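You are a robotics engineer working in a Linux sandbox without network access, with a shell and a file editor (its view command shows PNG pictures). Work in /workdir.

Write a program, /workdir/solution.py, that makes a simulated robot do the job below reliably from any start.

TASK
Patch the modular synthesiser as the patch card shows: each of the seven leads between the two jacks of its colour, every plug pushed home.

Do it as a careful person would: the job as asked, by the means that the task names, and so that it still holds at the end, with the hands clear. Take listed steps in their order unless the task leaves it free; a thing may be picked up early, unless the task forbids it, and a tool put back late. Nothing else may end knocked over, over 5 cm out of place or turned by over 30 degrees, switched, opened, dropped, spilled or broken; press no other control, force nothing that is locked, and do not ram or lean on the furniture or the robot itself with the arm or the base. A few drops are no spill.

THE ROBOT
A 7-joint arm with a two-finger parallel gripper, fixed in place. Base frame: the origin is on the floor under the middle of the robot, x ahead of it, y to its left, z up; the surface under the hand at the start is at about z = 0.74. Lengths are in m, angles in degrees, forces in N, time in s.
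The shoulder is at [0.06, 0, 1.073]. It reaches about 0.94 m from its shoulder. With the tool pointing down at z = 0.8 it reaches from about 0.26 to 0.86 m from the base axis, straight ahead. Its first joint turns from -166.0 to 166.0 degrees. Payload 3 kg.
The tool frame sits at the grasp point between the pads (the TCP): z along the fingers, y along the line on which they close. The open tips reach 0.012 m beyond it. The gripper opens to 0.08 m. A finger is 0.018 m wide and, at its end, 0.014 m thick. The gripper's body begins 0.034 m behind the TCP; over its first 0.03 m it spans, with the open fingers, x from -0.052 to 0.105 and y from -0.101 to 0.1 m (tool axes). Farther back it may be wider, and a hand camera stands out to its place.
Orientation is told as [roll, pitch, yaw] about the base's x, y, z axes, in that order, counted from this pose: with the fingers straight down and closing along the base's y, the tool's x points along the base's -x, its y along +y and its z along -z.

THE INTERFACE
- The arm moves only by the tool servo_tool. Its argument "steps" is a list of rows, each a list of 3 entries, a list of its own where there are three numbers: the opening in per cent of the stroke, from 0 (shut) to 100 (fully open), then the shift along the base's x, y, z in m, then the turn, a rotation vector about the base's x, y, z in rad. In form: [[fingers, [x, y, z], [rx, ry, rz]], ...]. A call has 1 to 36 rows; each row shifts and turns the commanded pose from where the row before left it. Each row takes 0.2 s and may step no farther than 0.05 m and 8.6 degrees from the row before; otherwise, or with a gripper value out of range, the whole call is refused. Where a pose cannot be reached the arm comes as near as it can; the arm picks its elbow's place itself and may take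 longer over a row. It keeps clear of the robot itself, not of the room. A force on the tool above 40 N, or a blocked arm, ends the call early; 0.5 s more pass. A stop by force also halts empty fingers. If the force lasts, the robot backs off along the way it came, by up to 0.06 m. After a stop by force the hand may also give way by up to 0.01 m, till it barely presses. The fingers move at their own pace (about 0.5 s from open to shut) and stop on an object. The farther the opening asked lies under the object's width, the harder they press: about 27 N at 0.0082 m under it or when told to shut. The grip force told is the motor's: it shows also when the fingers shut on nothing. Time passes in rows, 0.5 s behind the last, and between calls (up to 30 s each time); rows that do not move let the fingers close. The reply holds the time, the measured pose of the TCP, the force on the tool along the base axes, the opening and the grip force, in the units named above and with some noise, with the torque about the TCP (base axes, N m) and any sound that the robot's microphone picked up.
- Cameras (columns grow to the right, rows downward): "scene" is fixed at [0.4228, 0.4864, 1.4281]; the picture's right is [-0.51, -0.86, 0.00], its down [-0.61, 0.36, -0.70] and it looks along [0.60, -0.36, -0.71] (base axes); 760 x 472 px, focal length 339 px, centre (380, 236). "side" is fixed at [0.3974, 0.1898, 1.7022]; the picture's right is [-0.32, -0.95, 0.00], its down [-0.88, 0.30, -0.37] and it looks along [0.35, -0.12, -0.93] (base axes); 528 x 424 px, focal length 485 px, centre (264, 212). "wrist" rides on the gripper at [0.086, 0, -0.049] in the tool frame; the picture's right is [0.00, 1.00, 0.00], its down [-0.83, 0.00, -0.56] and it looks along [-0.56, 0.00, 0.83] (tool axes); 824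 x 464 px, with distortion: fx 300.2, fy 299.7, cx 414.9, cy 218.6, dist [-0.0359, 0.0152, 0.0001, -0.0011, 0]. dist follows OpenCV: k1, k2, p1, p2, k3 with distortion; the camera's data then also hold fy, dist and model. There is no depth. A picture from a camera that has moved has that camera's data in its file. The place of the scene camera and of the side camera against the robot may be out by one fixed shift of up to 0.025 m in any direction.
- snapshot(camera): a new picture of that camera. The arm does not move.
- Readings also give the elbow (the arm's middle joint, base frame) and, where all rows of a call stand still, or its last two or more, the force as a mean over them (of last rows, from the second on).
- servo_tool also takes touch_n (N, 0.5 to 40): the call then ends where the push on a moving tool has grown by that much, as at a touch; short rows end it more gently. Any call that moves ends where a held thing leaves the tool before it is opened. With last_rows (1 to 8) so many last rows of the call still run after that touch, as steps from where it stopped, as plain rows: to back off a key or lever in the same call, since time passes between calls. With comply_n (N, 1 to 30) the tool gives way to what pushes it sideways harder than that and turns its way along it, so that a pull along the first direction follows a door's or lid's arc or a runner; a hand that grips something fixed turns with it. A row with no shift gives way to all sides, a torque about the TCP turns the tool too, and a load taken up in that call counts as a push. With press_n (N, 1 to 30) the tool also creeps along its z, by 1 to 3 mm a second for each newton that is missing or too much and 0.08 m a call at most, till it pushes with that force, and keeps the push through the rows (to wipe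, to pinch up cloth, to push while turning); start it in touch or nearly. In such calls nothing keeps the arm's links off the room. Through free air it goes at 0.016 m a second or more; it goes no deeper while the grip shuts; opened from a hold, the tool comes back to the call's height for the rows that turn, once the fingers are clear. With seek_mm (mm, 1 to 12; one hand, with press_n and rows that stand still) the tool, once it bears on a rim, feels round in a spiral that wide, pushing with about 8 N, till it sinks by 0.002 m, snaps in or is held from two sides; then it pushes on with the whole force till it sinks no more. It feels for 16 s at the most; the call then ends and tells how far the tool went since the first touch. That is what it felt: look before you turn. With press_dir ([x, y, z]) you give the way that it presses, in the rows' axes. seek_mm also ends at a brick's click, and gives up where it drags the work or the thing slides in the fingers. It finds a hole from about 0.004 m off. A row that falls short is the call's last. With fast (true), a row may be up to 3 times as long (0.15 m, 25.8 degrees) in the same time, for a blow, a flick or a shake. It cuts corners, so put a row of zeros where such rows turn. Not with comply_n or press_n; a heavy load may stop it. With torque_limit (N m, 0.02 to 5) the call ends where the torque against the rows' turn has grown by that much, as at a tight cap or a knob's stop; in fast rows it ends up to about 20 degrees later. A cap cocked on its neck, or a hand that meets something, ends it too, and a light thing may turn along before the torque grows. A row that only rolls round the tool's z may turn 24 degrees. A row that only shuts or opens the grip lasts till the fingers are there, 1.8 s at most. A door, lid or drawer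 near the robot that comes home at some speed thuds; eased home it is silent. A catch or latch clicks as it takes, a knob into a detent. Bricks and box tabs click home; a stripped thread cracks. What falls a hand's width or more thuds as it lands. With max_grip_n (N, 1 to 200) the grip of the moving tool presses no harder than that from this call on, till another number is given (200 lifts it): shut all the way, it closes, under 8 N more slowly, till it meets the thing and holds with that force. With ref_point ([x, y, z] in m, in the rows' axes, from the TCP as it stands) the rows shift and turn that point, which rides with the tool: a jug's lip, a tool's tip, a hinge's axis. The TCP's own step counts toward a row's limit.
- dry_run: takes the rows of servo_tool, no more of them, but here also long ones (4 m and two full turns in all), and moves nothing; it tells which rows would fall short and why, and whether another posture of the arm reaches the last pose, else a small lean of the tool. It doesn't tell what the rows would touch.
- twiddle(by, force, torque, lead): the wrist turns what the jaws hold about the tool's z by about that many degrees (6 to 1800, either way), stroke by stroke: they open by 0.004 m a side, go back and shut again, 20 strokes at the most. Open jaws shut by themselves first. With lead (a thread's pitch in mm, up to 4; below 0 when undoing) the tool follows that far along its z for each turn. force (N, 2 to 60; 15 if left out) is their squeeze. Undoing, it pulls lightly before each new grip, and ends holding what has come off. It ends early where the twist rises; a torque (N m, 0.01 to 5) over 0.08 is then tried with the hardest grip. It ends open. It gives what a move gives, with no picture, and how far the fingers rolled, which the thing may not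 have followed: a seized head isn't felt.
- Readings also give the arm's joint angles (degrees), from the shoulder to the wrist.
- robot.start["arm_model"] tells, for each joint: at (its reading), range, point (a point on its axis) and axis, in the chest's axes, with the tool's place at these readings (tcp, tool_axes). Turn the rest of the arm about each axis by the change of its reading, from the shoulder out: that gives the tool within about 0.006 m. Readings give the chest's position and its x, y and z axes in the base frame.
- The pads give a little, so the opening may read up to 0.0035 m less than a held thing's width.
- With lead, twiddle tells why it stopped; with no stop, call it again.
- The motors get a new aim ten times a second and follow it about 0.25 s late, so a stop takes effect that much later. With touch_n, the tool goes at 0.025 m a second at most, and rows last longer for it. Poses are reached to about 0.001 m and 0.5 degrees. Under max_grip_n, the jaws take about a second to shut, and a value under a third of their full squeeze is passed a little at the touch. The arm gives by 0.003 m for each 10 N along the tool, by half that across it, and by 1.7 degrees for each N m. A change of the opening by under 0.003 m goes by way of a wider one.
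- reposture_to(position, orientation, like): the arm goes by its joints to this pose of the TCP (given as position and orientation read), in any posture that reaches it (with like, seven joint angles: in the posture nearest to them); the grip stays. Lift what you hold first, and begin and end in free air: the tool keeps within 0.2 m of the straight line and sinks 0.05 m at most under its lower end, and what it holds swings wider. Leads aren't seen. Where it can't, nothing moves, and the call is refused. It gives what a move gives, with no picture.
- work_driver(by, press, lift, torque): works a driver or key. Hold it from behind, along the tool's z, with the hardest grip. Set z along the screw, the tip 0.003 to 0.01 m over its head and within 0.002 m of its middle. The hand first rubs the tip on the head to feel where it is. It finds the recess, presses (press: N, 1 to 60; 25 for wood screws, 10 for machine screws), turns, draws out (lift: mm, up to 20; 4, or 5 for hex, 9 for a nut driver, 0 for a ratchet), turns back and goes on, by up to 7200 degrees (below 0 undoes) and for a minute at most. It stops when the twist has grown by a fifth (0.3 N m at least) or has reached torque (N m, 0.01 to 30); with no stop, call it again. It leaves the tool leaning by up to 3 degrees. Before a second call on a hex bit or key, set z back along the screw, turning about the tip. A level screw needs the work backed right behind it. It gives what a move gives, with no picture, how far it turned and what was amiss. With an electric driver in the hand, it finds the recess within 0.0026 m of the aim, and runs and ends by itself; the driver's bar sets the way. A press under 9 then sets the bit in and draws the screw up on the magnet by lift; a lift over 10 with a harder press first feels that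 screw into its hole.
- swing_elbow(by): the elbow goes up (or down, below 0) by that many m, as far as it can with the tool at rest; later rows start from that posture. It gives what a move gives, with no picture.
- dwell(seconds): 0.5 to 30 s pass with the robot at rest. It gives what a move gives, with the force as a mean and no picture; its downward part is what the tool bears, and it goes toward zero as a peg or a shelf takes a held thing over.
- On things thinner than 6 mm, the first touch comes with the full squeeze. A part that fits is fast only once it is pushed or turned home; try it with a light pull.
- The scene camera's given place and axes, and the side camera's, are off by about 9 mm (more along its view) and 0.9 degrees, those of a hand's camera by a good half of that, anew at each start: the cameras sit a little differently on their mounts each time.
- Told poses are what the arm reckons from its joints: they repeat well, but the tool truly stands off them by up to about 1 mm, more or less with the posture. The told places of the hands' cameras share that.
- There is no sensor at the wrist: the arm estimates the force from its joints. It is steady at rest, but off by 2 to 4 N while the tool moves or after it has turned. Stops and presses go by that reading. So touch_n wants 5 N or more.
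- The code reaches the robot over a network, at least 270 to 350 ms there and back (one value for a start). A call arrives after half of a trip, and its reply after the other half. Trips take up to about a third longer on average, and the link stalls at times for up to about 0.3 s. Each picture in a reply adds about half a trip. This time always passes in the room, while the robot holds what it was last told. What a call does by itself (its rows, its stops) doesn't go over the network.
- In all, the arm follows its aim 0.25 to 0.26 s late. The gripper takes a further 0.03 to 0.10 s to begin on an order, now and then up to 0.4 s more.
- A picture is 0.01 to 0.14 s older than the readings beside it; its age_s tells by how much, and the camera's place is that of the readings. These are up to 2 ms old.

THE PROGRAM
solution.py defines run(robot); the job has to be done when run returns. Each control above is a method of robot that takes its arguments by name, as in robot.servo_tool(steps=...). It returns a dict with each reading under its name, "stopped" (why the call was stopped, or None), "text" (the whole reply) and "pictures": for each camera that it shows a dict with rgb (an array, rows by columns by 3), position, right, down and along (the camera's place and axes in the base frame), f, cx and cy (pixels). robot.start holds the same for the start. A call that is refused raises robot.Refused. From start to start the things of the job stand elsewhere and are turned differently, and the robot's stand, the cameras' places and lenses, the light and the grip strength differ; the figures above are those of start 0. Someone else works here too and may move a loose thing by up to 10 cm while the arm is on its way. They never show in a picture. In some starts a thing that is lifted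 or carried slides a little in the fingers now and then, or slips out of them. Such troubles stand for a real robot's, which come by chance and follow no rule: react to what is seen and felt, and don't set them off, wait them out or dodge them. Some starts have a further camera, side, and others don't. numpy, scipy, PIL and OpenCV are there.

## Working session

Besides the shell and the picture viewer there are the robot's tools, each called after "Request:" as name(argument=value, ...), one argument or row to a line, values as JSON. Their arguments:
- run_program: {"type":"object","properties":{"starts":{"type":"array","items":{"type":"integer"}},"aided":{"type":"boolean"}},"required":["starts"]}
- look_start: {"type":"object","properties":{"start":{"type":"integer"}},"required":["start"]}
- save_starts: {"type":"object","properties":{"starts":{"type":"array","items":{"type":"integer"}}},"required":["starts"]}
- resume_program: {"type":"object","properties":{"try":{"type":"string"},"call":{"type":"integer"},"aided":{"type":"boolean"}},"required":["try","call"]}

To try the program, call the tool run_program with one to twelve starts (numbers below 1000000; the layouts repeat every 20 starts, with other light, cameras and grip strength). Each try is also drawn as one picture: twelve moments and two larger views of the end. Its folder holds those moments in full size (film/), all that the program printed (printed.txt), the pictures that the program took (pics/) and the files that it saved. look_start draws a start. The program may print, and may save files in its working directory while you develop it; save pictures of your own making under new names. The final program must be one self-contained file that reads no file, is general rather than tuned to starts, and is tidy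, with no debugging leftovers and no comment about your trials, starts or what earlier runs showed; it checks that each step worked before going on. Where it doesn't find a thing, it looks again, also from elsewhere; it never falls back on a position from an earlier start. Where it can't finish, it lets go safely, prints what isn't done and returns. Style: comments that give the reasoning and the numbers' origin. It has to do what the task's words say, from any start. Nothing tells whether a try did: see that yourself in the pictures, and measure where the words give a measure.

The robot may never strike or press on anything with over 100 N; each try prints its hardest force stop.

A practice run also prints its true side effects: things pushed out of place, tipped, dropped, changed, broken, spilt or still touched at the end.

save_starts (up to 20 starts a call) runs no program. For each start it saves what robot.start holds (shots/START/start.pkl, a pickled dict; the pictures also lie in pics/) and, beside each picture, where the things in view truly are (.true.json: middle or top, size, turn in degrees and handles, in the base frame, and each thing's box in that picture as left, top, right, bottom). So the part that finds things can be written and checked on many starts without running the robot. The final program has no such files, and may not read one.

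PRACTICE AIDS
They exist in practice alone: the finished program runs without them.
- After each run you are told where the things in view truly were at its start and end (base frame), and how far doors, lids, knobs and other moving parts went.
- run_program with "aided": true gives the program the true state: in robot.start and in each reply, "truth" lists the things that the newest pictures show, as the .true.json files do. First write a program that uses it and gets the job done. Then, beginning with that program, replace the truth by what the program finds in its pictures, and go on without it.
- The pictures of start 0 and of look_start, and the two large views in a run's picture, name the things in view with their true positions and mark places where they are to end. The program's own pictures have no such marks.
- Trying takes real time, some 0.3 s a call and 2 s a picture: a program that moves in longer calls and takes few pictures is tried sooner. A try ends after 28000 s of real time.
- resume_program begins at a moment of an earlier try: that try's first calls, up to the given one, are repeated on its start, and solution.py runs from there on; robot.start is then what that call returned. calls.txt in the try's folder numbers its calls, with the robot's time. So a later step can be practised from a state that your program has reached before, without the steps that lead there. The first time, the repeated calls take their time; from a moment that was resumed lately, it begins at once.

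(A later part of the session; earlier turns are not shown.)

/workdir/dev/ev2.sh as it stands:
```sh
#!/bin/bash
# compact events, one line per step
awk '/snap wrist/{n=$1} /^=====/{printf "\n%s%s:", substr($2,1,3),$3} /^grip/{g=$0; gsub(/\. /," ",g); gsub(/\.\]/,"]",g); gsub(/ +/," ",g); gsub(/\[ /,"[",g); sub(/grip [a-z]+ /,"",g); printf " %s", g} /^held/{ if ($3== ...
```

```bash
cd /workdir; ls runs | tail -14; for s in 136 132 135 127 134 129; do echo "--- $s"; dev/ev2.sh 032_start$s; done
```

```text
030_start101
031_start101
032_start121
032_start123
032_start125
032_start126
032_start127
032_start129
032_start132
032_start133
032_start134
032_start135
032_start136
032_start138
--- 136

red0: barrel [-265 180 -45] [-77 0 10] 4.8 lay
red0: ready [181 -230 -46] [65 45 0] 1.0 h#55(19.0,3.0) lane h#61(19.0,2.0) P6.0 j2.4 S0.5
red1: barrel [-172 -107 -46] [-4 -15 0] 4.9 draw
red1: ready [-180 -207 -46] [39 45 0] 0.9 h#99(20.0,14.0) fold h#104(19.3,15.0) P5.8 S1.6
yel2: ready [-235 -169 -46] [149 30 0] 2.4 h#126(26.0,-14.5) lane h#132(24.6,-17.0) P3.4 S0.7
yel3: ready [-160 -169 -46] [8 30 0] 1.7 h#151(23.5,-15.5) h#155(22.8,-17.5) P-0.2 h#160(23.0,-17.5) P3.8 S0.0
blu4: cable [-247 136 -45] [91 0 0] 7.3 lay
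blu4: ready [51 -189 -46] [-110 45 0] 2.1 h#202(21.2,1.0) lane h#208(18.8,-1.5) P6.9 S2.1
blu5: ready [-86 -196 -46] [19 30 0] 1.3 h#227(21.2,-9.5) h#231(20.3,-12.5) P-0.5 h#236(20.3,-13.5) P4.0 S1.2
gre6: ready [149 152 -45] [-74 30 0] 4.5 h#258(24.3,-14.0) lane fold h#265(21.9,-15.0) P3.6 j2.6 S0.6
gre7: ready [-134 -174 -46] [8 30 0] 2.4 h#287(22.8,-11.0) h#291(22.1,-13.5) P3.9 j3.6 S0.5
ora8: barrel [246 71 -45] [150 -15 0] 6.1 lay
ora8: ready [261 -236 -46] [79 45 0] 0.4 h#333(19.0,7.5) lane h#339(18.6,6.5) P6.2 S2.1
ora9: barrel [-211 -137 -46] [-6 0 0] 3.5 draw
ora9: barrel [-170 -133 -46] [13 -15 0] 3.9 draw
ora9: barrel [-160 -139 -46] [20 -15 0] 3.9 draw
ora9: barrel [-152 -148 -46] [22 0 0] 3.8 draw
ora9: barrel [-148 -153 -46] [21 0 0] 3.6 draw
ora9: !orange something keeps the fingers from a standi [check 1.0 -1.0 - 0.0 0.0 -1.0 0.5 -0.5 0.5 0.0 - - - -]
ora9: !orange something keeps the fingers from a standi [check 0.5 -1.0 - 0.0 0.0 -1.0 0.5 -0.5 0.5 0.0 - - - -]
ora9: h#480(19.7,2.0) lane h#488(19.9,1.0) P6.3 j3.1 S1.6
ora9: barrel [-102 -164 -46] [37 0 0] 4.0 draw
ora9: ready [-149 -165 -46] [-2 30 0] 2.4 h#526(25.3,-15.0) h#530(24.5,-16.0) P-0.1 h#535(24.6,-17.5) P2.8 S0.4
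pur10: barrel [155 -154 -45] [-55 0 10] 4.6 lay
pur10: ready [274 -234 -46] [74 45 0] 0.4 h#575(20.1,6.0) lane h#581(19.4,7.0) P6.4 S1.2
pur11: ready [-93 -218 -46] [-12 30 0] 1.1 h#600(20.2,-4.5) h#604(19.2,-8.0) P5.7 j5.6 j5.0 S1.1
pin12: ready [-234 -71 -46] [67 30 0] 2.8 h#627(25.7,-14.0) lane h#633(25.6,-16.5) P3.3 S-0.1
pin13: barrel [82 -163 -46] [27 0 0] 3.6 draw
pin13: ready [86 -244 -46] [25 45 0] 0.4 h#671(12.8,1.5) !pink no plug stands out between the pads
pin13: ready [77 -216 -46] [27 30 0] 1.1 h#684(22.8,-14.0) h#688(22.0,-16.5) P3.1 S0.7 [check 0.5 -1.0 -0.5 0.0 0.0 -1.0 0.5 -0.5 0.5 0.0 0.5 -0.5 0.5 -0.5]
--- 132

red0: ready [-214 213 -45] [125 30 0] 2.3 h#37(24.2,-14.5) lane h#43(23.7,-16.5) P0.6 h#48(23.0,-19.0) P3.4 S0.4
red1: barrel [-46 -147 -46] [22 0 0] 4.5 draw
red1: ready [-154 -242 -46] [23 45 0] 0.1 h#86(17.6,6.0) fold h#91(17.5,5.0) P1.7 h#96(17.3,5.0) P6.2 S0.4
yel2: ready [-181 -170 -46] [112 45 0] 0.8 h#117(19.3,0.5) lane h#123(19.0,-2.0) P7.2 S0.5
yel3: ready [-176 -171 -46] [-1 30 0] 2.3 h#142(18.8,-3.5) h#146(18.6,-5.5) P6.0 S2.3
blu4: cable [-299 136 -45] [65 0 0] 6.6 lay
blu4: ready [180 -146 -45] [131 45 0] 1.0 h#185(20.5,3.5) lane h#191(19.7,-0.5) P0.7 h#196(19.0,-2.5) P0.9 h#201(19.7,-3.0) P0.4 h#206(19.7,-4.5) P0.4 h#211(19.5,-4.0) P0.3 h#216(19.5,-3.5) P0.1 brush h#224(19.5,-3.5) P0.2 h#228(18.8,-3.0) P-1.0 h#233(20.1,-5.0) P-0.1 h#238(19.8,-5.0) P-0.2 h#243(20.1,-5.5) P0.2 h#248(20.0,-5.5) !blue the plug did not go into its jack lay [check 0.0 -3.0 - - 0.5 -1.0 - - - - - - - -]
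blu4: ready [179 -263 -46] [54 45 0] 0.9 barrel [-109 -164 -46] [37 0 0] 4.0 lay
blu4: ready [268 -301 -46] [70 45 0] 0.6 h#298(20.5,3.5) lane fold h#305(20.1,0.5) P7.0 S0.8
blu5: ready [-23 -165 -46] [117 45 0] 2.2 h#324(20.3,-1.5) h#328(19.7,-4.0) P6.1 j4.6 j4.4 j4.1 j3.3 j2.8 h#338(19.1,0.8) jR3.6 brush h#348(20.8,-2.0) P6.3 j2.2 S0.5
gre6: ready [265 9 -45] [-118 45 0] 1.3 h#369(20.5,0.0) lane fold h#376(18.9,-4.0) P0.4 h#381(19.1,-5.0) P6.8 j2.5 S0.0
gre7: ready [-117 -242 -46] [-3 45 0] 0.3 h#401(19.7,0.0) h#405(19.6,-3.5) P0.7 h#410(19.1,-4.0) P5.5 S0.4
ora8: ready [232 -68 -45] [-104 45 0] 0.5 h#431(20.0,0.5) lane h#437(18.7,-3.0) P0.5 h#442(18.1,-5.0) P6.2 j3.1 S0.7
ora9: barrel [-183 -145 -46] [9 0 0] 3.6 draw
ora9: ready [-142 -207 -46] [27 30 0] 1.1 h#480(22.4,-15.0) h#484(22.3,-18.5) P3.2 j1.9 S0.2
pur10: ready [93 -235 -46] [-104 45 0] 0.5 h#507(19.4,0.5) lane h#513(18.0,-2.5) P6.9 j3.0 j1.9 S0.4
pur11: ready [-39 -205 -46] [6 30 0] 1.0 h#534(22.0,-1.5) fold h#539(21.7,-4.5) P1.1 h#544(21.5,-4.0) P6.7 S0.7
pin12: barrel [-253 38 -46] [-88 0 0] 4.7 lay
pin12: ready [115 -234 -46] [72 45 0] 0.4 h#583(19.8,5.5) lane h#589(21.3,6.0) P6.7 j3.0 j2.8 j2.7 j2.6 j2.5 h#599(19.6,4.6) jR4.6 brush h#609(21.3,-3.0) P0.6 h#613(21.0,-2.5) P7.3 j3.7 j3.4 j3.4 j3.6 j3.5 h#623(21.7,4.1) jR3.2 brush h#633(20.8,2.5) P1.6 h#637(20.6,3.0) P-0.1 h#642(21.2,3.0) P1.5 h#647(20.5,0.0) P-0.2 h#652(21.0,0.5) P0.4 brush h#660(21.3,-1.5) P0.4 h#664(20.8,2.5) P-0.2 h#669(21.3,-0.5) P0.4 h#674(20.8,-1.0) P-0.2 h#679(21.1,0.0) P0.3 h#684(20.8,-1.0) !pink the plug did not go into its jack lay [check 0.0 -3.0 -0.5 -1.5 1.0 -1.5 0.0 -0.5 0.0 -0.5 0.0 -1.0 - -]
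pin12: ready [-61 -229 -46] [-79 45 0] 0.4 h#713(17.9,17.0) lane fold h#721(16.9,16.0) P6.6 j4.4 j4.1 j4.0 j3.5 j3.6 h#731(16.5,15.7) jR4.1 brush h#741(20.0,-2.0) P0.2 h#745(20.0,-3.5) P6.8 j4.0 j3.8 j3.6 j3.5 S0.0 h#755(15.3,-5.2) SR4.8
pin13: barrel [92 -132 -45] [36 0 -10] 4.6 draw
pin13: ready [97 -258 -46] [26 45 0] 0.1 h#792(20.3,1.5) fold h#797(20.3,2.0) P6.2 S1.1 [check 0.0 -3.0 -0.5 -1.5 1.0 -1.5 0.0 -0.5 0.0 -0.5 0.0 -1.0 0.5 -0.5]
--- 135

red0: barrel [-262 154 -45] [-66 -15 10] 5.7 lay
red0: ready [-109 -232 -46] [-68 45 0] 0.3 h#56(19.1,9.5) lane h#62(19.4,3.5) P0.8 h#67(18.7,1.0) P0.5 h#72(19.2,0.0) P0.7 h#77(19.2,0.0) P0.7 h#82(19.2,-0.5) P1.1 h#87(19.4,0.0) P0.9 brush h#95(19.4,-0.5) P0.8 h#99(19.2,0.0) P6.3 j5.4 S-0.1
red1: look barrel [-166 -92 -46] [168 30 0] 6.9 draw !red stopped in row 4: the held thing left the to
red1: barrel [-185 -106 -46] [-45 0 0] 4.5 barrel [-170 -104 -46] [-17 -15 0] 4.5 look
red1: h#160(19.5,7.5) lane fold h#169(19.5,7.5) P4.9 j7.0 j6.8 j5.9 j4.9 j4.7 h#179(18.9,10.2) SR5.1
red1: barrel [-237 55 -45] [90 15 10] 5.5 look
red1: h#213(21.0,0.5) lane fold h#222(21.0,1.0) P6.5 j2.0 S0.1
red1: look
red1: h#252(20.7,-0.5) lane h#259(20.9,-0.5) P7.0 S1.7
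red1: ready [-56 -182 -46] [104 45 0] 0.5 h#278(19.9,0.0) h#282(18.4,-1.5) P0.1 h#287(18.7,-5.0) P0.4 h#292(18.7,-4.0) P0.3 h#297(18.4,-6.5) P0.2 h#302(18.6,-5.5) P0.4 h#307(18.3,-5.0) P0.3 brush h#315(18.0,-7.0) P-0.3 h#319(18.5,-7.0) P0.6 h#324(18.7,-7.5) P0.5 h#329(18.2,-8.0) P5.6 j4.1 j3.7 j3.7 j3.6 j3.6 h#339(18.8,-3.5) jR3.1 brush h#349(19.0,-0.5) P0.0 h#353(18.8,-1.0) P-0.2 h#358(19.2,-0.5) !red the plug did not go into its jack draw [check - -3.0 - - - - - - - - - - - -]
red1: ready [-162 -214 -46] [-74 45 0] 0.5 h#385(19.7,18.5) fold h#390(18.5,20.5) P0.4 h#395(18.3,20.5) P6.9 S0.3
yel2: ready [-222 -129 -46] [86 30 0] 1.7 h#416(23.3,-14.0) lane h#422? P1.5 h#427? P2.0 h#432(23.5,-9.0) P2.1 h#437? P3.2 j5.8 j5.8 j5.5 j5.1 j5.3 h#448? brush h#453(23.1,-5.5) P0.9 h#457(23.1,-8.5) P0.8 h#462(22.2,-12.0) P-0.2 brush h#470? P-0.2 h#474? P-0.0 h#479? P-0.2 h#484(21.8,-14.5) P-0.3 h#489(22.5,-13.5) P0.2 h#494(22.1,-14.5) !yellow the plug did not go into its jack lay [check -2.5 -3.0 - - - - - - - - - - - -]
yel2: ready [-122 -233 -46] [-67 45 0] 1.0 h#522(19.1,13.5) lane fold h#529(19.0,10.0) P0.4 h#534(18.8,12.0) P0.8 h#539(19.1,9.0) P0.5 h#544(19.0,9.0) P0.4 h#549(19.2,6.0) P0.2 h#554(19.0,5.0) P-0.1 brush h#562(19.5,8.0) P0.5 h#566(19.5,7.5) P6.0 j5.3 j5.1 j5.0 j4.9 j5.0 h#577(19.2,3.7) jR5.7 brush h#587(18.8,-0.5) P6.9 j3.3 S1.4
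yel3: barrel [-65 -103 -46] [38 0 -10] 5.0 draw
yel3: ready [-128 -183 -46] [23 30 0] 2.4 h#624(21.6,-2.0) h#628(21.1,-3.0) P0.0 h#633(21.2,-2.5) P0.4 h#638(21.3,-2.5) P-0.1 h#643(21.2,-1.5) P0.1 h#648(21.3,-2.0) P0.3 h#653(21.2,-2.0) P-0.0 brush h#661(21.5,-2.5) P0.2 h#665(21.0,-2.5) P6.5 S0.8
blu4: barrel [-265 83 -45] [-76 0 0] 3.9 lay
blu4: ready [-117 -232 -46] [-76 45 0] 0.4 h#705(18.3,6.0) lane h#711(18.5,0.5) P0.5 h#716(18.0,-0.5) P0.2 h#721(18.7,-1.0) P1.0 h#726(18.5,-1.0) P0.5 h#731(18.3,-1.0) P0.4 h#736(18.8,-2.0) P0.8 brush h#744(18.1,-1.0) P0.2 h#748(18.5,-1.5) P0.7 h#753(18.5,-1.0) P0.7 h#758(18.5,-0.5) P6.0 j4.0 j3.9 j3.9 j3.8 j3.8 h#769(18.2,-5.7) SR4.2
blu5: barrel [-121 -125 -46] [16 -15 0] 4.9 look barrel [-115 -125 -46] [21 -15 -10] 4.5 draw
blu5: ready [-36 -207 -46] [20 30 0] 1.1 h#821(22.4,-2.0) h#825(22.2,-7.0) P0.2 h#830(21.9,-9.0) P-0.1 h#835(22.2,-5.0) P0.2 h#840(21.7,-5.0) P-0.1 h#845(21.6,-8.5) P-0.2 h#850(22.1,-9.5) P-0.1 brush h#858(22.1,-9.0) P0.1 h#862(22.0,-9.5) P5.5 j5.1 j4.8 j4.7 j4.6 j4.7 h#872(21.9,-1.6) SR5.0
gre6: ready [234 83 -46] [-102 45 0] 1.2 h#893(20.7,1.5) lane h#899(20.2,-3.0) P1.0 h#904(19.5,2.0) P0.6 h#909(19.7,1.0) P0.4 h#914(19.5,1.5) P0.6 h#919(19.8,-2.0) P0.8 h#924(19.6,-0.5) P0.3 brush h#932(19.8,-6.5) P0.6 h#936(20.1,-8.5) P0.8 h#941(20.0,-4.5) P0.8 h#946(19.6,-6.0) P6.3 j5.3 j4.9 j5.0 j4.5 j2.4 h#956(20.7,1.4) SR1.2
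gre7: barrel [-165 -153 -46] [15 0 0] 3.6 draw
gre7: ready [-80 -230 -46] [33 45 0] 0.7 !green no plug stands out between the pads
gre7: ready [-94 -185 -46] [17 30 0] 2.2 h#1006(23.3,-2.5) h#1010(23.0,-6.5) P0.2 h#1015(23.0,-6.0) P0.7 h#1020(23.2,-4.5) P0.4 h#1025(22.7,-2.0) P0.6 h#1030(23.3,-5.0) P4.6 j5.7 j5.2 j5.4 j5.0 j4.9 h#1040(22.6,-1.1) SR5.7
ora8: ready [253 7 -46] [-99 45 0] 0.5 h#1061(20.0,0.0) lane h#1067(19.2,-1.0) P0.7 h#1072(18.5,2.0) P5.6 j7.0 j6.8 j6.8 j6.5 j6.4 h#1082(18.5,1.1) brush h#1087(18.9,-4.9) P0.7 h#1091(18.7,-8.4) P0.4 h#1096(18.4,-8.9) P-0.1 h#1101(18.6,-9.9) P0.1 h#1106(18.6,-9.4) P0.1 brush h#1114(18.8,-8.9) P0.4 h#1118(18.6,-8.9) P0.2 h#1123(18.5,-10.4) P0.2 h#1128(18.6,-9.4) P6.0 j4.8 j4.4 j4.5 j4.2 j4.1 h#1138(17.8,-2.5) SR5.2
ora9: barrel [-180 -99 -46] [180 30 0] 5.5 draw
ora9: ready [-154 -193 -46] [24 30 0] 1.6 h#1176(22.5,-5.5) h#1180(22.4,-11.0) P-0.1 h#1185(22.7,-11.5) P0.1 h#1190(22.6,-8.5) P0.3 h#1195(22.6,-11.5) P-0.1 h#1200(22.3,-12.5) P-0.1 h#1205(22.5,-11.5) P-0.1 brush h#1213(22.5,-9.0) P0.2 h#1217(22.8,-12.0) P5.6 j4.4 j3.8 S-0.3
pur10: ready [198 -165 -46] [-103 45 0] 0.5 h#1241(19.2,1.5) lane fold h#1248(17.9,2.0) P1.1 h#1253(18.0,-5.0) P0.7 h#1258(18.1,-6.5) P0.5 h#1263(18.0,-8.0) P0.2 h#1268(17.7,-8.0) P0.2 h#1273(17.3,-9.0) P-0.2 brush h#1281(17.8,-9.0) P0.2 h#1285(17.6,-10.5) P5.4 j5.4 j5.3 j5.0 j4.4 S0.1 h#1295(15.4,1.3) SR2.6
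pur11: barrel [-29 -124 -46] [4 -15 0] 3.8 draw
pur11: ready [5 -238 -46] [41 45 0] 0.4 h#1332(18.3,10.5) fold h#1337(17.6,10.5) P6.7 S0.6
pin12: cable [-312 34 -45] [58 0 0] 6.8 lay
pin12: ready [-27 -224 -46] [98 45 0] 0.5 h#1376(19.8,0.0) lane h#1382(18.6,-3.0) P6.1 j5.7 j5.2 j5.3 j5.2 j4.8 h#1392(18.3,-4.8) SR5.0
pin13: look
pin13: h#1421(20.8,1.0) lane h#1429(20.4,2.0) P5.8 S0.9
pin13: barrel [180 -113 -46] [33 -15 0] 4.5 look barrel [186 -114 -46] [20 -15 0] 5.8
pin13: h#1467(21.0,0.5) lane fold h#1475(20.3,0.5) P6.7 S0.9
pin13: barrel [43 -115 -46] [2 -15 0] 3.9 draw
pin13: ready [73 -219 -46] [43 45 0] 1.2 h#1512(20.4,0.5) h#1516(19.5,-5.5) P0.3 h#1521(19.8,4.0) P0.9 h#1526(19.5,1.5) P0.3 h#1531(19.3,1.0) P7.4 S0.9 [check -2.5 -3.0 -1.0 -3.0 -2.5 -3.0 -1.0 -3.0 -1.0 -3.0 0.5 -2.5 1.0 0.0]
--- 127

red0: cable [-302 151 -45] [73 -15 0] 9.8 lay
red0: ready [351 -259 -46] [93 45 0] 1.1 h#57(20.1,0.5) lane h#63(18.6,-3.0) P1.2 h#68(17.8,-3.5) P6.6 S0.9
red1: barrel [-80 -122 -45] [27 0 -10] 4.8 draw
red1: barrel [-160 -200 -45] [-5 15 0] 3.9 draw
red1: ready [-151 -213 -45] [0 30 0] 1.0 h#123(22.5,-5.0) h#127(22.3,-7.0) P5.7 S1.4
yel2: ready [-101 -158 -45] [127 45 0] 1.4 h#149(21.2,1.5) lane h#155(19.2,-1.5) P7.3 S1.7
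yel3: barrel [-184 -132 -45] [-4 -15 0] 3.8 draw
yel3: ready [-117 -196 -45] [27 30 0] 1.5 h#192(22.5,-9.0) h#196(22.5,-10.5) P5.6 S0.3
blu4: cable [-289 95 -45] [15 0 0] 8.2 lay
blu4: ready [-40 -136 -45] [190 30 0] 2.0 look !blue the arm fell short
blu4: barrel [-112 -222 -45] [53 0 0] 4.4 lay
blu4: ready [-39 -251 -45] [-93 45 0] 0.5 h#274(20.7,-1.0) lane h#280(20.7,-3.5) P7.2 j4.1 j3.6 S0.2
blu5: ready [-71 -181 -45] [14 30 0] 1.4 h#301(21.2,-16.0) h#305(21.0,-16.5) P3.4 S0.3
gre6: ready [289 121 -46] [-127 45 0] 3.0 h#327(21.3,-0.5) lane h#333(20.3,-2.5) P1.5 h#338(20.2,-5.0) P7.1 S1.2
gre7: ready [-117 -174 -45] [14 30 0] 1.7 h#357(14.8,-7.5) !green no plug stands out between the pads
gre7: barrel [-117 -159 -45] [22 0 0] 3.6 draw
gre7: ready [-90 -173 -45] [16 30 0] 2.4 h#388(25.7,-16.0) h#392(25.2,-16.0) P3.1 S1.3
ora8: cable [267 72 -46] [61 0 0] 8.2 lay
ora8: ready [129 -224 -45] [-88 45 0] 0.4 h#435(19.3,0.0) lane h#441(19.6,-3.0) P6.6 j4.4 j2.2 S0.7
ora9: barrel [-122 -140 -45] [-0 0 0] 3.6 draw
ora9: ready [-279 -225 -45] [-35 45 0] 0.6 h#480(21.9,1.5) h#484(21.8,-4.0) P1.1 h#489(21.2,-7.5) P5.9 S1.1
pur10: ready [246 -52 -46] [-88 45 0] 0.4 h#510(19.5,1.0) lane h#516(19.5,-2.0) P6.7 S0.5
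pur11: ready [-49 -183 -45] [17 30 0] 1.6 h#535(22.7,-13.0) h#539(21.8,-13.0) P4.0 S1.5
pin12: cable [-322 -10 -45] [77 0 0] 6.9 lay
pin12: ready [323 -266 -46] [100 45 0] 0.5 h#579(19.2,1.0) lane h#585(18.0,-3.0) P0.9 h#590(17.8,-5.0) P6.9 S0.6
pin13: ready [52 -167 -45] [3 30 0] 1.7 h#609(16.7,-11.5) h#613(17.0,-7.5) P4.8 j4.7 j4.7 j4.6 j4.5 j4.5 h#624? brush h#629(16.6,-1.1) P6.6 j5.3 j5.4 j5.3 j5.1 j5.2 h#638? brush h#643(16.6,-2.8) P6.7 j5.1 j4.9 j4.8 j4.2 j4.3 h#652? brush h#657(16.7,-1.1) P5.6 j4.5 S2.1 [check 0.5 -1.0 0.0 -1.0 0.5 0.0 1.0 0.0 0.5 -0.5 1.5 0.0 2.0 0.0]
--- 134

red0: barrel [-222 123 -45] [81 15 -10] 5.4 lay
red0: ready [117 -297 -46] [86 45 0] 0.4 h#56(20.1,5.5) lane h#62(19.5,4.0) P0.9 h#67(20.0,0.5) P6.4 S-0.4
red1: barrel [-159 -115 -45] [2 -15 0] 4.6 look barrel [-151 -117 -45] [-10 -15 0] 4.1 barrel [-152 -110 -45] [-1 0 0] 4.2
red1: h#108(20.3,1.0) lane h#115(20.1,-1.0) P6.2 S0.1
red1: ready [-63 -161 -45] [13 30 0] 2.4 h#134(21.3,-6.0) h#138(20.8,-8.5) P0.1 h#143(21.3,-9.5) P6.1 S0.0
yel2: barrel [-321 -21 -45] [89 0 0] 3.9 lay
yel2: ready [122 -301 -46] [74 45 0] 0.4 h#183(18.8,4.0) lane h#189(19.0,0.5) P0.8 h#194(18.7,-1.0) P6.2 S-0.3
yel3: barrel [-179 -98 -45] [-6 0 0] 5.0 barrel [-177 -99 -45] [-28 -15 0] 5.8 draw
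yel3: ready [-126 -220 -45] [-6 30 0] 1.0 h#234(22.6,-15.0) h#238(22.8,-17.0) P3.4 j4.4 j3.9 S1.1
blu4: barrel [-280 96 -45] [-89 0 0] 3.9 lay
blu4: ready [119 -301 -46] [73 45 0] 0.4 h#280(19.8,3.5) lane h#286(20.3,0.0) P1.4 h#291(19.6,-0.5) P6.2 S-0.1
blu5: ready [-85 -181 -45] [18 30 0] 1.7 h#310(20.3,-4.5) h#314(20.2,-8.5) P0.2 h#319(20.2,-10.0) P6.1 j3.6 S-0.1
gre6: ready [248 41 -45] [-130 45 0] 3.0 h#341(18.9,0.5) lane h#347(17.5,-2.5) P0.6 h#352(17.2,-5.5) P7.1 S0.5
gre7: barrel [-153 -121 -45] [23 -15 -10] 4.5 barrel [-151 -117 -45] [11 0 0] 4.3 look barrel [-146 -123 -45] [4 -15 -10] 4.4 draw
gre7: ready [-83 -208 -45] [32 30 0] 1.3 h#407(22.8,-16.0) h#411(22.4,-18.5) P-0.2 h#416(22.2,-19.0) P3.3 S1.0
ora8: cable [336 -67 -45] [80 0 0] 7.0 lay
ora8: ready [-143 -243 -46] [-88 45 0] 0.4 h#458(19.9,-2.0) lane h#464(18.5,0.0) P6.3 j1.8 S0.2
ora9: ready [-122 -185 -45] [20 30 0] 1.7 h#484(22.8,-14.5) h#488(22.1,-20.0) P-0.3 h#493(22.1,-20.5) P2.7 S-0.1
pur10: ready [161 -190 -45] [-103 45 0] 0.5 h#515(19.1,-0.5) lane h#521(18.3,1.0) P6.2 j1.7 S-0.1
pur11: ready [-31 -229 -45] [-4 45 0] 0.7 h#541(18.5,0.0) fold h#546(17.8,0.0) P6.7 j4.5 j4.1 j4.3 j3.9 S-0.1 h#556(16.4,0.6) SR1.2
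pin12: ready [-212 -185 -45] [48 45 0] 1.5 h#577(20.2,1.0) lane fold h#584(19.3,0.0) P6.7 j4.5 j3.9 S0.1
pin13: ready [60 -166 -45] [-1 30 0] 2.3 h#605(24.5,-2.0) fold h#610(24.1,-3.0) P6.6 j2.2 S0.5 [check 0.0 -1.0 0.0 -1.0 1.0 -1.0 1.0 -0.5 0.5 -0.5 0.5 -0.5 1.0 -0.5]
--- 129

red0: ready [-202 108 -46] [104 30 0] 4.3 barrel [-202 107 -46] [83 15 0] 7.1 lay
red0: ready [119 -232 -46] [77 45 0] 0.4 h#58(18.8,4.0) lane h#64(18.7,2.5) P0.9 h#69(18.5,3.0) P5.9 S1.9
red1: barrel [-82 -131 -46] [42 0 -10] 4.7 draw
red1: ready [-112 -234 -46] [47 45 0] 0.5 h#106(19.2,4.0) h#110(17.9,4.5) P6.5 j2.4 S1.1
yel2: ready [-159 -197 -46] [85 30 0] 1.4 h#132(24.0,-13.5) lane h#138(23.7,-17.5) P0.6 h#143(23.6,-17.5) P3.5 S1.3
yel3: barrel [-173 -152 -46] [7 0 0] 3.5 draw
yel3: ready [-128 -198 -46] [23 30 0] 1.3 h#181(24.0,-15.0) h#185(22.5,-17.0) P0.0 h#190(22.7,-17.5) P3.3 S0.6
blu4: barrel [-286 17 -46] [84 15 0] 4.2 lay
blu4: ready [116 -229 -46] [77 45 0] 0.4 h#230(19.6,4.5) lane h#236(19.4,4.0) P7.1 S0.1
blu5: barrel [-75 -146 -46] [11 0 0] 4.3 draw
blu5: ready [-50 -235 -46] [39 45 0] 0.6 h#273(15.5,-1.5) h#277(14.5,-3.0) !blue the plug has slid between the pads draw [check 1.0 -0.5 - - 0.5 -0.5 - - - -0.5 - - - -]
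blu5: ready [-40 -244 -46] [75 45 0] 0.4 h#304(19.2,1.0) h#308(18.7,-2.5) P0.5 h#313(18.9,-3.5) P5.9 S-0.2
gre6: ready [250 137 -45] [-100 45 0] 1.3 h#334(21.2,-1.0) lane h#340(19.7,-4.5) P0.5 h#345(19.5,-5.5) P6.6 S1.2
gre7: ready [-123 -231 -46] [6 45 0] 0.8 h#364(15.0,-1.0) !green no plug stands out between the pads
gre7: ready [-123 -198 -46] [28 30 0] 1.5 h#377(22.5,-2.0) h#381(22.0,-3.0) P0.8 h#386(21.8,-4.5) P6.0 j2.3 S-0.3
ora8: barrel [151 163 -45] [133 0 0] 5.5 lay
ora8: ready [-223 -353 -46] [-47 45 0] 0.5 h#427(20.3,-0.5) lane h#433(19.3,-2.0) P1.6 h#438(18.6,-2.5) P6.7 j2.5 S0.0
ora9: ready [-167 -170 -46] [-9 30 0] 1.7 h#458(23.0,-17.0) h#462(22.2,-15.5) P3.8 S1.1
pur10: ready [120 -163 -45] [-111 45 0] 2.7 h#485(20.0,-0.5) lane fold h#492(17.4,-3.5) P0.3 h#497(17.6,-4.5) P6.2 S0.7
pur11: ready [-29 -173 -46] [6 30 0] 1.7 h#516(19.7,-10.5) h#520(18.0,-14.0) P-0.0 h#525(18.2,-14.0) P4.0 S0.2
pin12: barrel [-234 -37 -46] [87 30 10] 5.8 lay
pin12: ready [116 -234 -46] [72 45 0] 0.4 h#566(20.1,8.0) lane h#572(19.7,5.0) P1.3 h#577(19.8,8.0) P6.7 S0.1
pin13: barrel [30 -118 -46] [7 -15 0] 3.9 draw
pin13: ready [105 -224 -46] [55 45 0] 1.1 h#614(19.9,-0.5) h#618(19.0,2.0) P6.1 j2.6 S0.6 [check 1.0 0.0 0.5 -1.0 1.0 -0.5 0.5 0.5 0.5 -0.5 1.0 -0.5 1.0 0.0]
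```

```bash
cd /workdir; head -20 runs/032_start135/log.txt; grep -E '^(poke|push|=====)' runs/032_start135/log.txt | awk '/^=====/{print} /^poke/{ if ($4>2.5) print} /^push/{print}' | head -120; ls runs/032_start135 | head; cat dev/src/20_panel.py
```

```text
   #1 dry_run every row is in reach
   #2 servo[8] t=5.6 w=6 p=[0.3833, -0.2419, 1.1153] o=[0.3, -27.0, -40.0] f=[0.6, 4.3, -0.2] g=0.0180 q=[-25, -42, -12, 159, -16, 37, 15] e=[-0.08, 0.05, 1.36]  
   #3 snap wrist 
overview 0.7872326
   #4 servo[8] t=9.4 w=14 p=[0.5137, -0.2942, 0.9027] o=[-0.5, 5.2, -85.3] f=[-1.2, 2.0, -0.7] g=0.0180 q=[-28, 14, -6, 126, 8, 44, 46] e=[0.2, -0.08, 1.36]  
   #5 snap wrist 
   #6 servo[7] t=12.2 w=20 p=[0.4994, -0.34, 0.8976] o=[0.1, 9.7, -39.5] f=[0.8, 2.1, -1.7] g=0.0180 q=[-35, 20, -3, 118, 2, 52, 0] e=[0.21, -0.11, 1.34]  
   #7 snap wrist 
   #8 servo[6] t=14.8 w=24 p=[0.4582, -0.3591, 0.9037] o=[0.0, 5.1, 5.0] f=[2.8, 1.8, -0.9] g=0.0180 q=[-40, 14, -1, 127, -5, 43, -42] e=[0.18, -0.1, 1.36]  
   #9 snap wrist 
   #10 servo[7] t=18.0 w=27 p=[0.4785, -0.3205, 0.8734] o=[0.1, -20.1, -40.2] f=[-0.6, 1.9, 0.0] g=0.0180 q=[-28, 13, -8, 145, 6, 2, -2] e=[0.19, -0.08, 1.36]  
   #11 snap wrist 
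panel [ 0.5316 -0.3648  0.7905] -41.085232788927186 [44, 47, 44, 48, 49]
   #12 servo[7] t=22.0 w=31 p=[0.3788, -0.2319, 1.1161] o=[0.2, -26.8, -41.3] f=[0.7, 2.0, -0.5] g=0.0180 q=[-27, -44, -9, 160, -14, 38, 16] e=[-0.09, 0.06, 1.36]  
   #13 snap wrist 
card {'red': [('back', 4), ('front', 0)], 'orange': [('back', 8), ('front', 1)], 'yellow': [('back', 5), ('front', 2)], 'green': [('back', 7), ('front', 3)], 'blue': [('back', 6), ('front', 4)], 'purple': [('back', 10), ('front', 6)], 'pink': [('back', 11), ('front', 9)]}
   #14 servo[7] t=26.2 w=35 p=[0.3918, -0.2428, 0.9953] o=[0.1, 19.8, -40.8] f=[1.4, 1.2, 0.5] g=0.0180 q=[-21, -7, -16, 135, 0, 71, 5] e=[0.09, -0.04, 1.4]  
   #15 servo[8] t=28.6 w=37 p=[0.3252, -0.5808, 1.0376] o=[0.0, 10.1, -71.2] f=[0.0, 3.6, 0.5] g=0.0180 q=[-42, 26, -30, 89, 13, 78, -2] e=[0.19, -0.17, 1.32]  
   #16 snap wrist 
   #17 servo[4] t=31.5 w=41 p=[0.2577, -0.4197, 1.0454] o=[0.0, 19.8, -61.0] f=[-0.1, 1.0, 0.0] g=0.0180 q=[-34, -1, -30, 121, -2, 80, -2] e=[0.09, -0.07, 1.39]  
===== red 0
===== red 0
poke -4.2 1.4 6.3 3 0
push 0 - 5.4 12 -1.6
push 2 snap -0.1 12 1.4
===== red 1
===== red 1
===== red 1
poke 0.0 0.0 4.9 7 0
push 0 - 7.0 13 1.3
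push 2 - 6.8 14 1.6
push -2 - 5.9 12 -0.4
push 4 - 4.9 12 -0.1
push -4 - 4.7 12 -0.6
push regrip snap 5.1
===== red 1
===== red 1
poke 0.0 0.0 6.5 5 0
push 0 - 2.0 10 0.1
push 2 snap 0.1 13 0.0
===== red 1
===== red 1
poke 0.0 0.0 7.0 2 0
push 0 snap 1.7 7 -0.1
===== red 1
poke -6.2 2.2 5.6 3 7
push 0 - 4.1 12 -0.3
push 2 - 3.7 14 0.9
push -2 - 3.7 13 0.8
push 4 - 3.6 13 1.3
push -4 - 3.6 14 0.4
push regrip - 3.1
===== red 1
poke -2.1 0.7 6.9 1 1
push 0 snap 0.3 11 -1.0
===== yellow 2
poke -1.7 -1.4 3.2 6 8
push 0 - 5.8 12 0.7
push 2 - 5.8 12 0.7
push -2 - 5.5 11 -1.0
push 4 - 5.1 9 0.7
push -4 - 5.3 12 -0.8
===== yellow 2
poke -4.2 1.4 6.0 1 0
push 0 - 5.3 11 0.7
push 2 - 5.1 11 1.6
push -2 - 5.0 11 1.3
push 4 - 4.9 11 1.6
push -4 - 5.0 10 1.0
push regrip - 5.7
poke -4.2 1.4 6.9 6 0
push 0 - 3.3 12 -1.0
push 2 snap 1.4 15 -0.7
===== yellow 3
===== yellow 3
poke -4.2 1.4 6.5 1 1
push 0 snap 0.8 11 -1.4
===== blue 4
===== blue 4
poke -6.2 2.2 6.0 2 0
push 0 - 4.0 12 0.1
push 2 - 3.9 14 1.5
push -2 - 3.9 14 1.2
push 4 - 3.8 13 1.5
push -4 - 3.8 14 0.4
push regrip snap 4.2
===== blue 5
===== blue 5
poke -4.2 1.4 5.5 5 8
push 0 - 5.1 13 0.4
push 2 - 4.8 13 0.5
push -2 - 4.7 12 0.3
push 4 - 4.6 14 0.8
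push -4 - 4.7 13 0.1
push regrip snap 5.0
===== green 6
poke -5.8 3.2 6.3 7 5
push 0 - 5.3 13 -0.4
push 2 - 4.9 12 0.7
push -2 - 5.0 14 0.1
push 4 - 4.5 14 1.6
push -4 - 2.4 13 -1.6
push regrip snap 1.2
===== green 7
===== green 7
===== green 7
poke -0.4 2.2 4.6 5 4
push 0 - 5.7 11 0.1
push 2 - 5.2 12 0.3
push -2 - 5.4 14 -0.2
push 4 - 5.0 13 0.7
push -4 - 4.9 12 0.1
push regrip snap 5.7
===== orange 8
poke -1.9 1.1 5.6 6 0
push 0 - 7.0 12 -0.4
push 2 - 6.8 15 0.8
push -2 - 6.8 15 0.6
push 4 - 6.5 12 1.2
push -4 - 6.4 13 -0.4
poke -5.8 3.2 6.0 2 8
push 0 - 4.8 11 -1.0
push 2 - 4.4 12 0.7
push -2 - 4.5 12 0.6
push 4 - 4.2 12 1.2
push -4 - 4.1 12 -0.3
push regrip snap 5.2
===== orange 9
===== orange 9
poke -4.2 1.4 5.6 4 11
push 0 - 4.4 12 0.9
push 2 - 3.8 12 0.9
push -2 snap -0.3 12 -1.1
===== purple 10
poke -4.2 1.4 5.4 2 9
push 0 - 5.4 11 0.6
push 2 - 5.3 11 0.7
push -2 - 5.0 10 0.2
push 4 - 4.4 12 1.0
push -4 snap 0.1 7 -1.1
calls.txt
film
film.png
log.txt
pics
printed.txt
s003_wrist.pkl
s005_wrist.pkl
s007_wrist.pkl
s009_wrist.pkl


# ---------------------------------------------------------------- the synthesiser
# Sizes were measured on rectified close-ups.  The panel's frame has its origin in
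# the middle of the face, u from SEQ to AMP, and v from the jacks to the knobs.

MODULE = 56 * MM
MODULE_TINTS = [(215, 215, 208), (228, 220, 170), (215, 215, 208), (185, 210, 212), (228, 220, 170), (215, 215, 208)]
MODULE_US = (np.arange(6) - 2.5) * MODULE
CASE = np.array([181, 69]) * MM                 # half its length and depth, cheeks included
ROW_V = {'back': -9 * MM, 'front': -43 * MM}
JACKS = ([('back', column) for column in (0, 1, 2, 4, 5, 6, 7, 8, 10, 11)]
         + [('front', column) for column in (0, 1, 2, 3, 4, 5, 6, 7, 9, 11)])
SCREWS = [(u + side * 20.17 * MM, end * 60.65 * MM, 0.0) for u in MODULE_US for side in (-1, 1) for end in (-1, 1)]


def jack_point(jack):
    row, column = jack
    return np.array([(column - 5.5) * MODULE / 2, ROW_V[row], 0.0])


class Sketch:
    """A drawing of something flat on a grid, with soft edges."""

    def __init__(self, grid, colour):
        self.points, self.pitch = grid.points()[..., :2], grid.pitch
        self.image = np.full(grid.shape + (3,), colour, np.float32)

    def _paint(self, outside, colour):
        cover = np.clip(0.5 - outside / self.pitch, 0, 1)[..., None]
        self.image += (cover * (np.array(colour) - self.image)).astype(np.float32)

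    def box(self, middle, half, colour):
        self._paint((np.abs(self.points - middle[:2]) - half).max(-1), colour)

    def disc(self, middle, radius, colour):
        self._paint(norm(self.points - middle[:2]) - radius, colour)


def sketch_panel(grid):
    sketch = Sketch(grid, (190, 160, 110))
    sketch.box((0, 0), CASE - 1 * MM, (95, 60, 35))
    sketch.box((0, 0), (3 * MODULE, 66.3 * MM), (55, 55, 50))
    for number, (u, tint) in enumerate(zip(MODULE_US, MODULE_TINTS)):
        sketch.box((u, 0), (27.7 * MM, 64.25 * MM), tint)
        sketch.box((u, -41 * MM), (25.6 * MM, 15.3 * MM), 70)
        sketch.box((u, 52 * MM), (13 * MM, 4 * MM), 0.7 * np.array(tint))      # the module's name
        for side, radius in ([(0, 10.5)] if number in (2, 3) else [(-14, 6), (14, 6)]):
            sketch.disc((u + side * MM, 24 * MM), radius * MM, 45)              # its knobs
    for screw in SCREWS:
        sketch.disc(screw, 2.6 * MM, 95)
    for jack in JACKS:
        u, v, _ = jack_point(jack)
        sketch.box((u, v + 10 * MM), (9 * MM, 3 * MM), 150)                     # its label
        sketch.disc((u, v), 4.1 * MM, 140)
        sketch.disc((u, v), 2.1 * MM, 35)
    return sketch.image


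def spot_panel(view):
    """(score, frame) of the best match of the panel's sketch anywhere before the robot."""
    pitch = 4 * MM
    outline = Grid((-0.18, 0.18), (-0.064, 0.064), pitch)
    pattern = blur(sketch_panel(outline), 0.8)
    area = Grid((-0.7, 0.7), (0.3, 1.05), pitch)
    points, soft = area.points(), blur(view.rgb, 0.8)
    best = (-1.0, None)
    for yaw in range(-100, 101, 3):
        plane = Frame.facing((0, 0, PANEL_Z), yaw)
        image = view.sample(plane.world(points), soft)
        score, column, row = peak(cv2.matchTemplate(image, pattern, cv2.TM_CCOEFF_NORMED))
        if score > best[0]:
            best = (score, Frame.facing(plane.world(area.point(column, row) - outline.point(0, 0)), yaw))
    return best


# Flat, sharply printed spots, each with the half size of the patch that is matched:
# the screws, the rear corners of neighbouring output boxes, and the jacks.
LANDMARKS = ([(screw, (5 * MM, 5 * MM)) for screw in SCREWS]
             + [((u, -25.7 * MM, 0.0), (7 * MM, 3.5 * MM)) for u in MODULE_US[1:] - MODULE / 2]
             + [(jack_point(jack), (5 * MM, 5 * MM)) for jack in JACKS])
FINE_GRID = Grid((-0.2, 0.2), (-0.095, 0.095), 0.5 * MM)
FINE_SKETCH = blur(sketch_panel(FINE_GRID)[..., 1], 1.2)


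def find_landmarks(view, panel, reach):
    """Panel points and the pixels that show them, when the panel's frame is right to within reach."""
    image = view.sample(panel.world(FINE_GRID.points()))[..., 1]
    radius, near = round(reach / FINE_GRID.pitch), 6
    margin = radius + near
    maps = []
    for point, half in LANDMARKS:
        column, row = np.rint(FINE_GRID.cell(point)).astype(int)
        wide, high = np.rint(np.array(half) / FINE_GRID.pitch).astype(int)
        patch = FINE_SKETCH[row - high:row + high + 1, column - wide:column + wide + 1]
        around = image[row - high - margin:row + high + margin + 1, column - wide - margin:column + wide + margin + 1]
        maps.append(cv2.matchTemplate(around, patch, cv2.TM_CCOEFF_NORMED))
    # The shift that most landmarks agree on rules out look-alikes; each is then sought near that shift.
    agreement = blur(sum(cv2.dilate(np.clip(scores - 0.3, 0, 1), np.ones((7, 7))) for scores in maps), 1.5)
    left, top = np.rint(peak(agreement[near:-near, near:-near])[1:]).astype(int)
    points, found = [], []
    for (point, _), scores in zip(LANDMARKS, maps):
        score, column, row = peak(scores[top:top + 2 * near + 1, left:left + 2 * near + 1])
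        if score > 0.7 and 0 < column < 2 * near and 0 < row < 2 * near:
            points.append(point)
            found.append(point + FINE_GRID.pitch * np.array([left + column - margin, margin - top - row, 0]))
    return np.reshape(points, (-1, 3)), view.project(panel.world(np.reshape(found, (-1, 3))))


PIXEL_NOISE = 0.35
POSE_SPREAD = np.repeat([1 * MM, np.radians(1.0)], 3)       # units of a 6-vector of shift and turn


def calibrate(views, panel):
    """Fits the panel's frame and the camera's error on its mount to pictures from varied attitudes.

    Returns the frame, the error and the number of landmarks that fit in each picture.
    """
    mount_spread = np.repeat([8.0, 0.7], 3) * POSE_SPREAD   # the mount is off by about 5 mm and 0.5 degrees
    arm_spread = np.repeat([0.5, 0.08], 3) * POSE_SPREAD    # the arm's own error differs with its posture
    level_spread = np.array([50, 50, 0.7, 0.1, 0.1, 10]) * POSE_SPREAD
    start = Frame.facing(raised(panel.origin, PANEL_Z), panel.yaw)
    values = np.zeros((2 + len(views), 6))

    def placed(values):
        frame, mount = start.nudged(values[0] * level_spread), values[1] * mount_spread
        return frame, mount, [view.mounted(mount + own * arm_spread) for view, own in zip(views, values[2:])]

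    def misses(values):
        frame, _, cameras = placed(values.reshape(-1, 6))
        return [(camera.project(frame.world(points)) - pixels) / PIXEL_NOISE
                for camera, (points, pixels) in zip(cameras, matches)]

    def residuals(values):
        return np.concatenate([softened(miss).ravel() for miss in misses(values)] + [values])

    for reach in (20 * MM, 12 * MM, 2 * MM):
        panel, mount, cameras = placed(values)
        matches = [find_landmarks(camera, panel, reach) for camera in cameras]
        values = least_squares(residuals, values.ravel(), x_scale='jac', max_nfev=25).x.reshape(-1, 6)
    panel, mount, _ = placed(values)
    return panel, mount, [int((norm(miss) < 3).sum()) for miss in misses(values)]


def softened(miss):
    """Residuals that grow only as a root beyond the noise, so that a false match weighs little."""
    return miss / (1 + (miss ** 2).sum(-1, keepdims=True) / 2) ** 0.3
```

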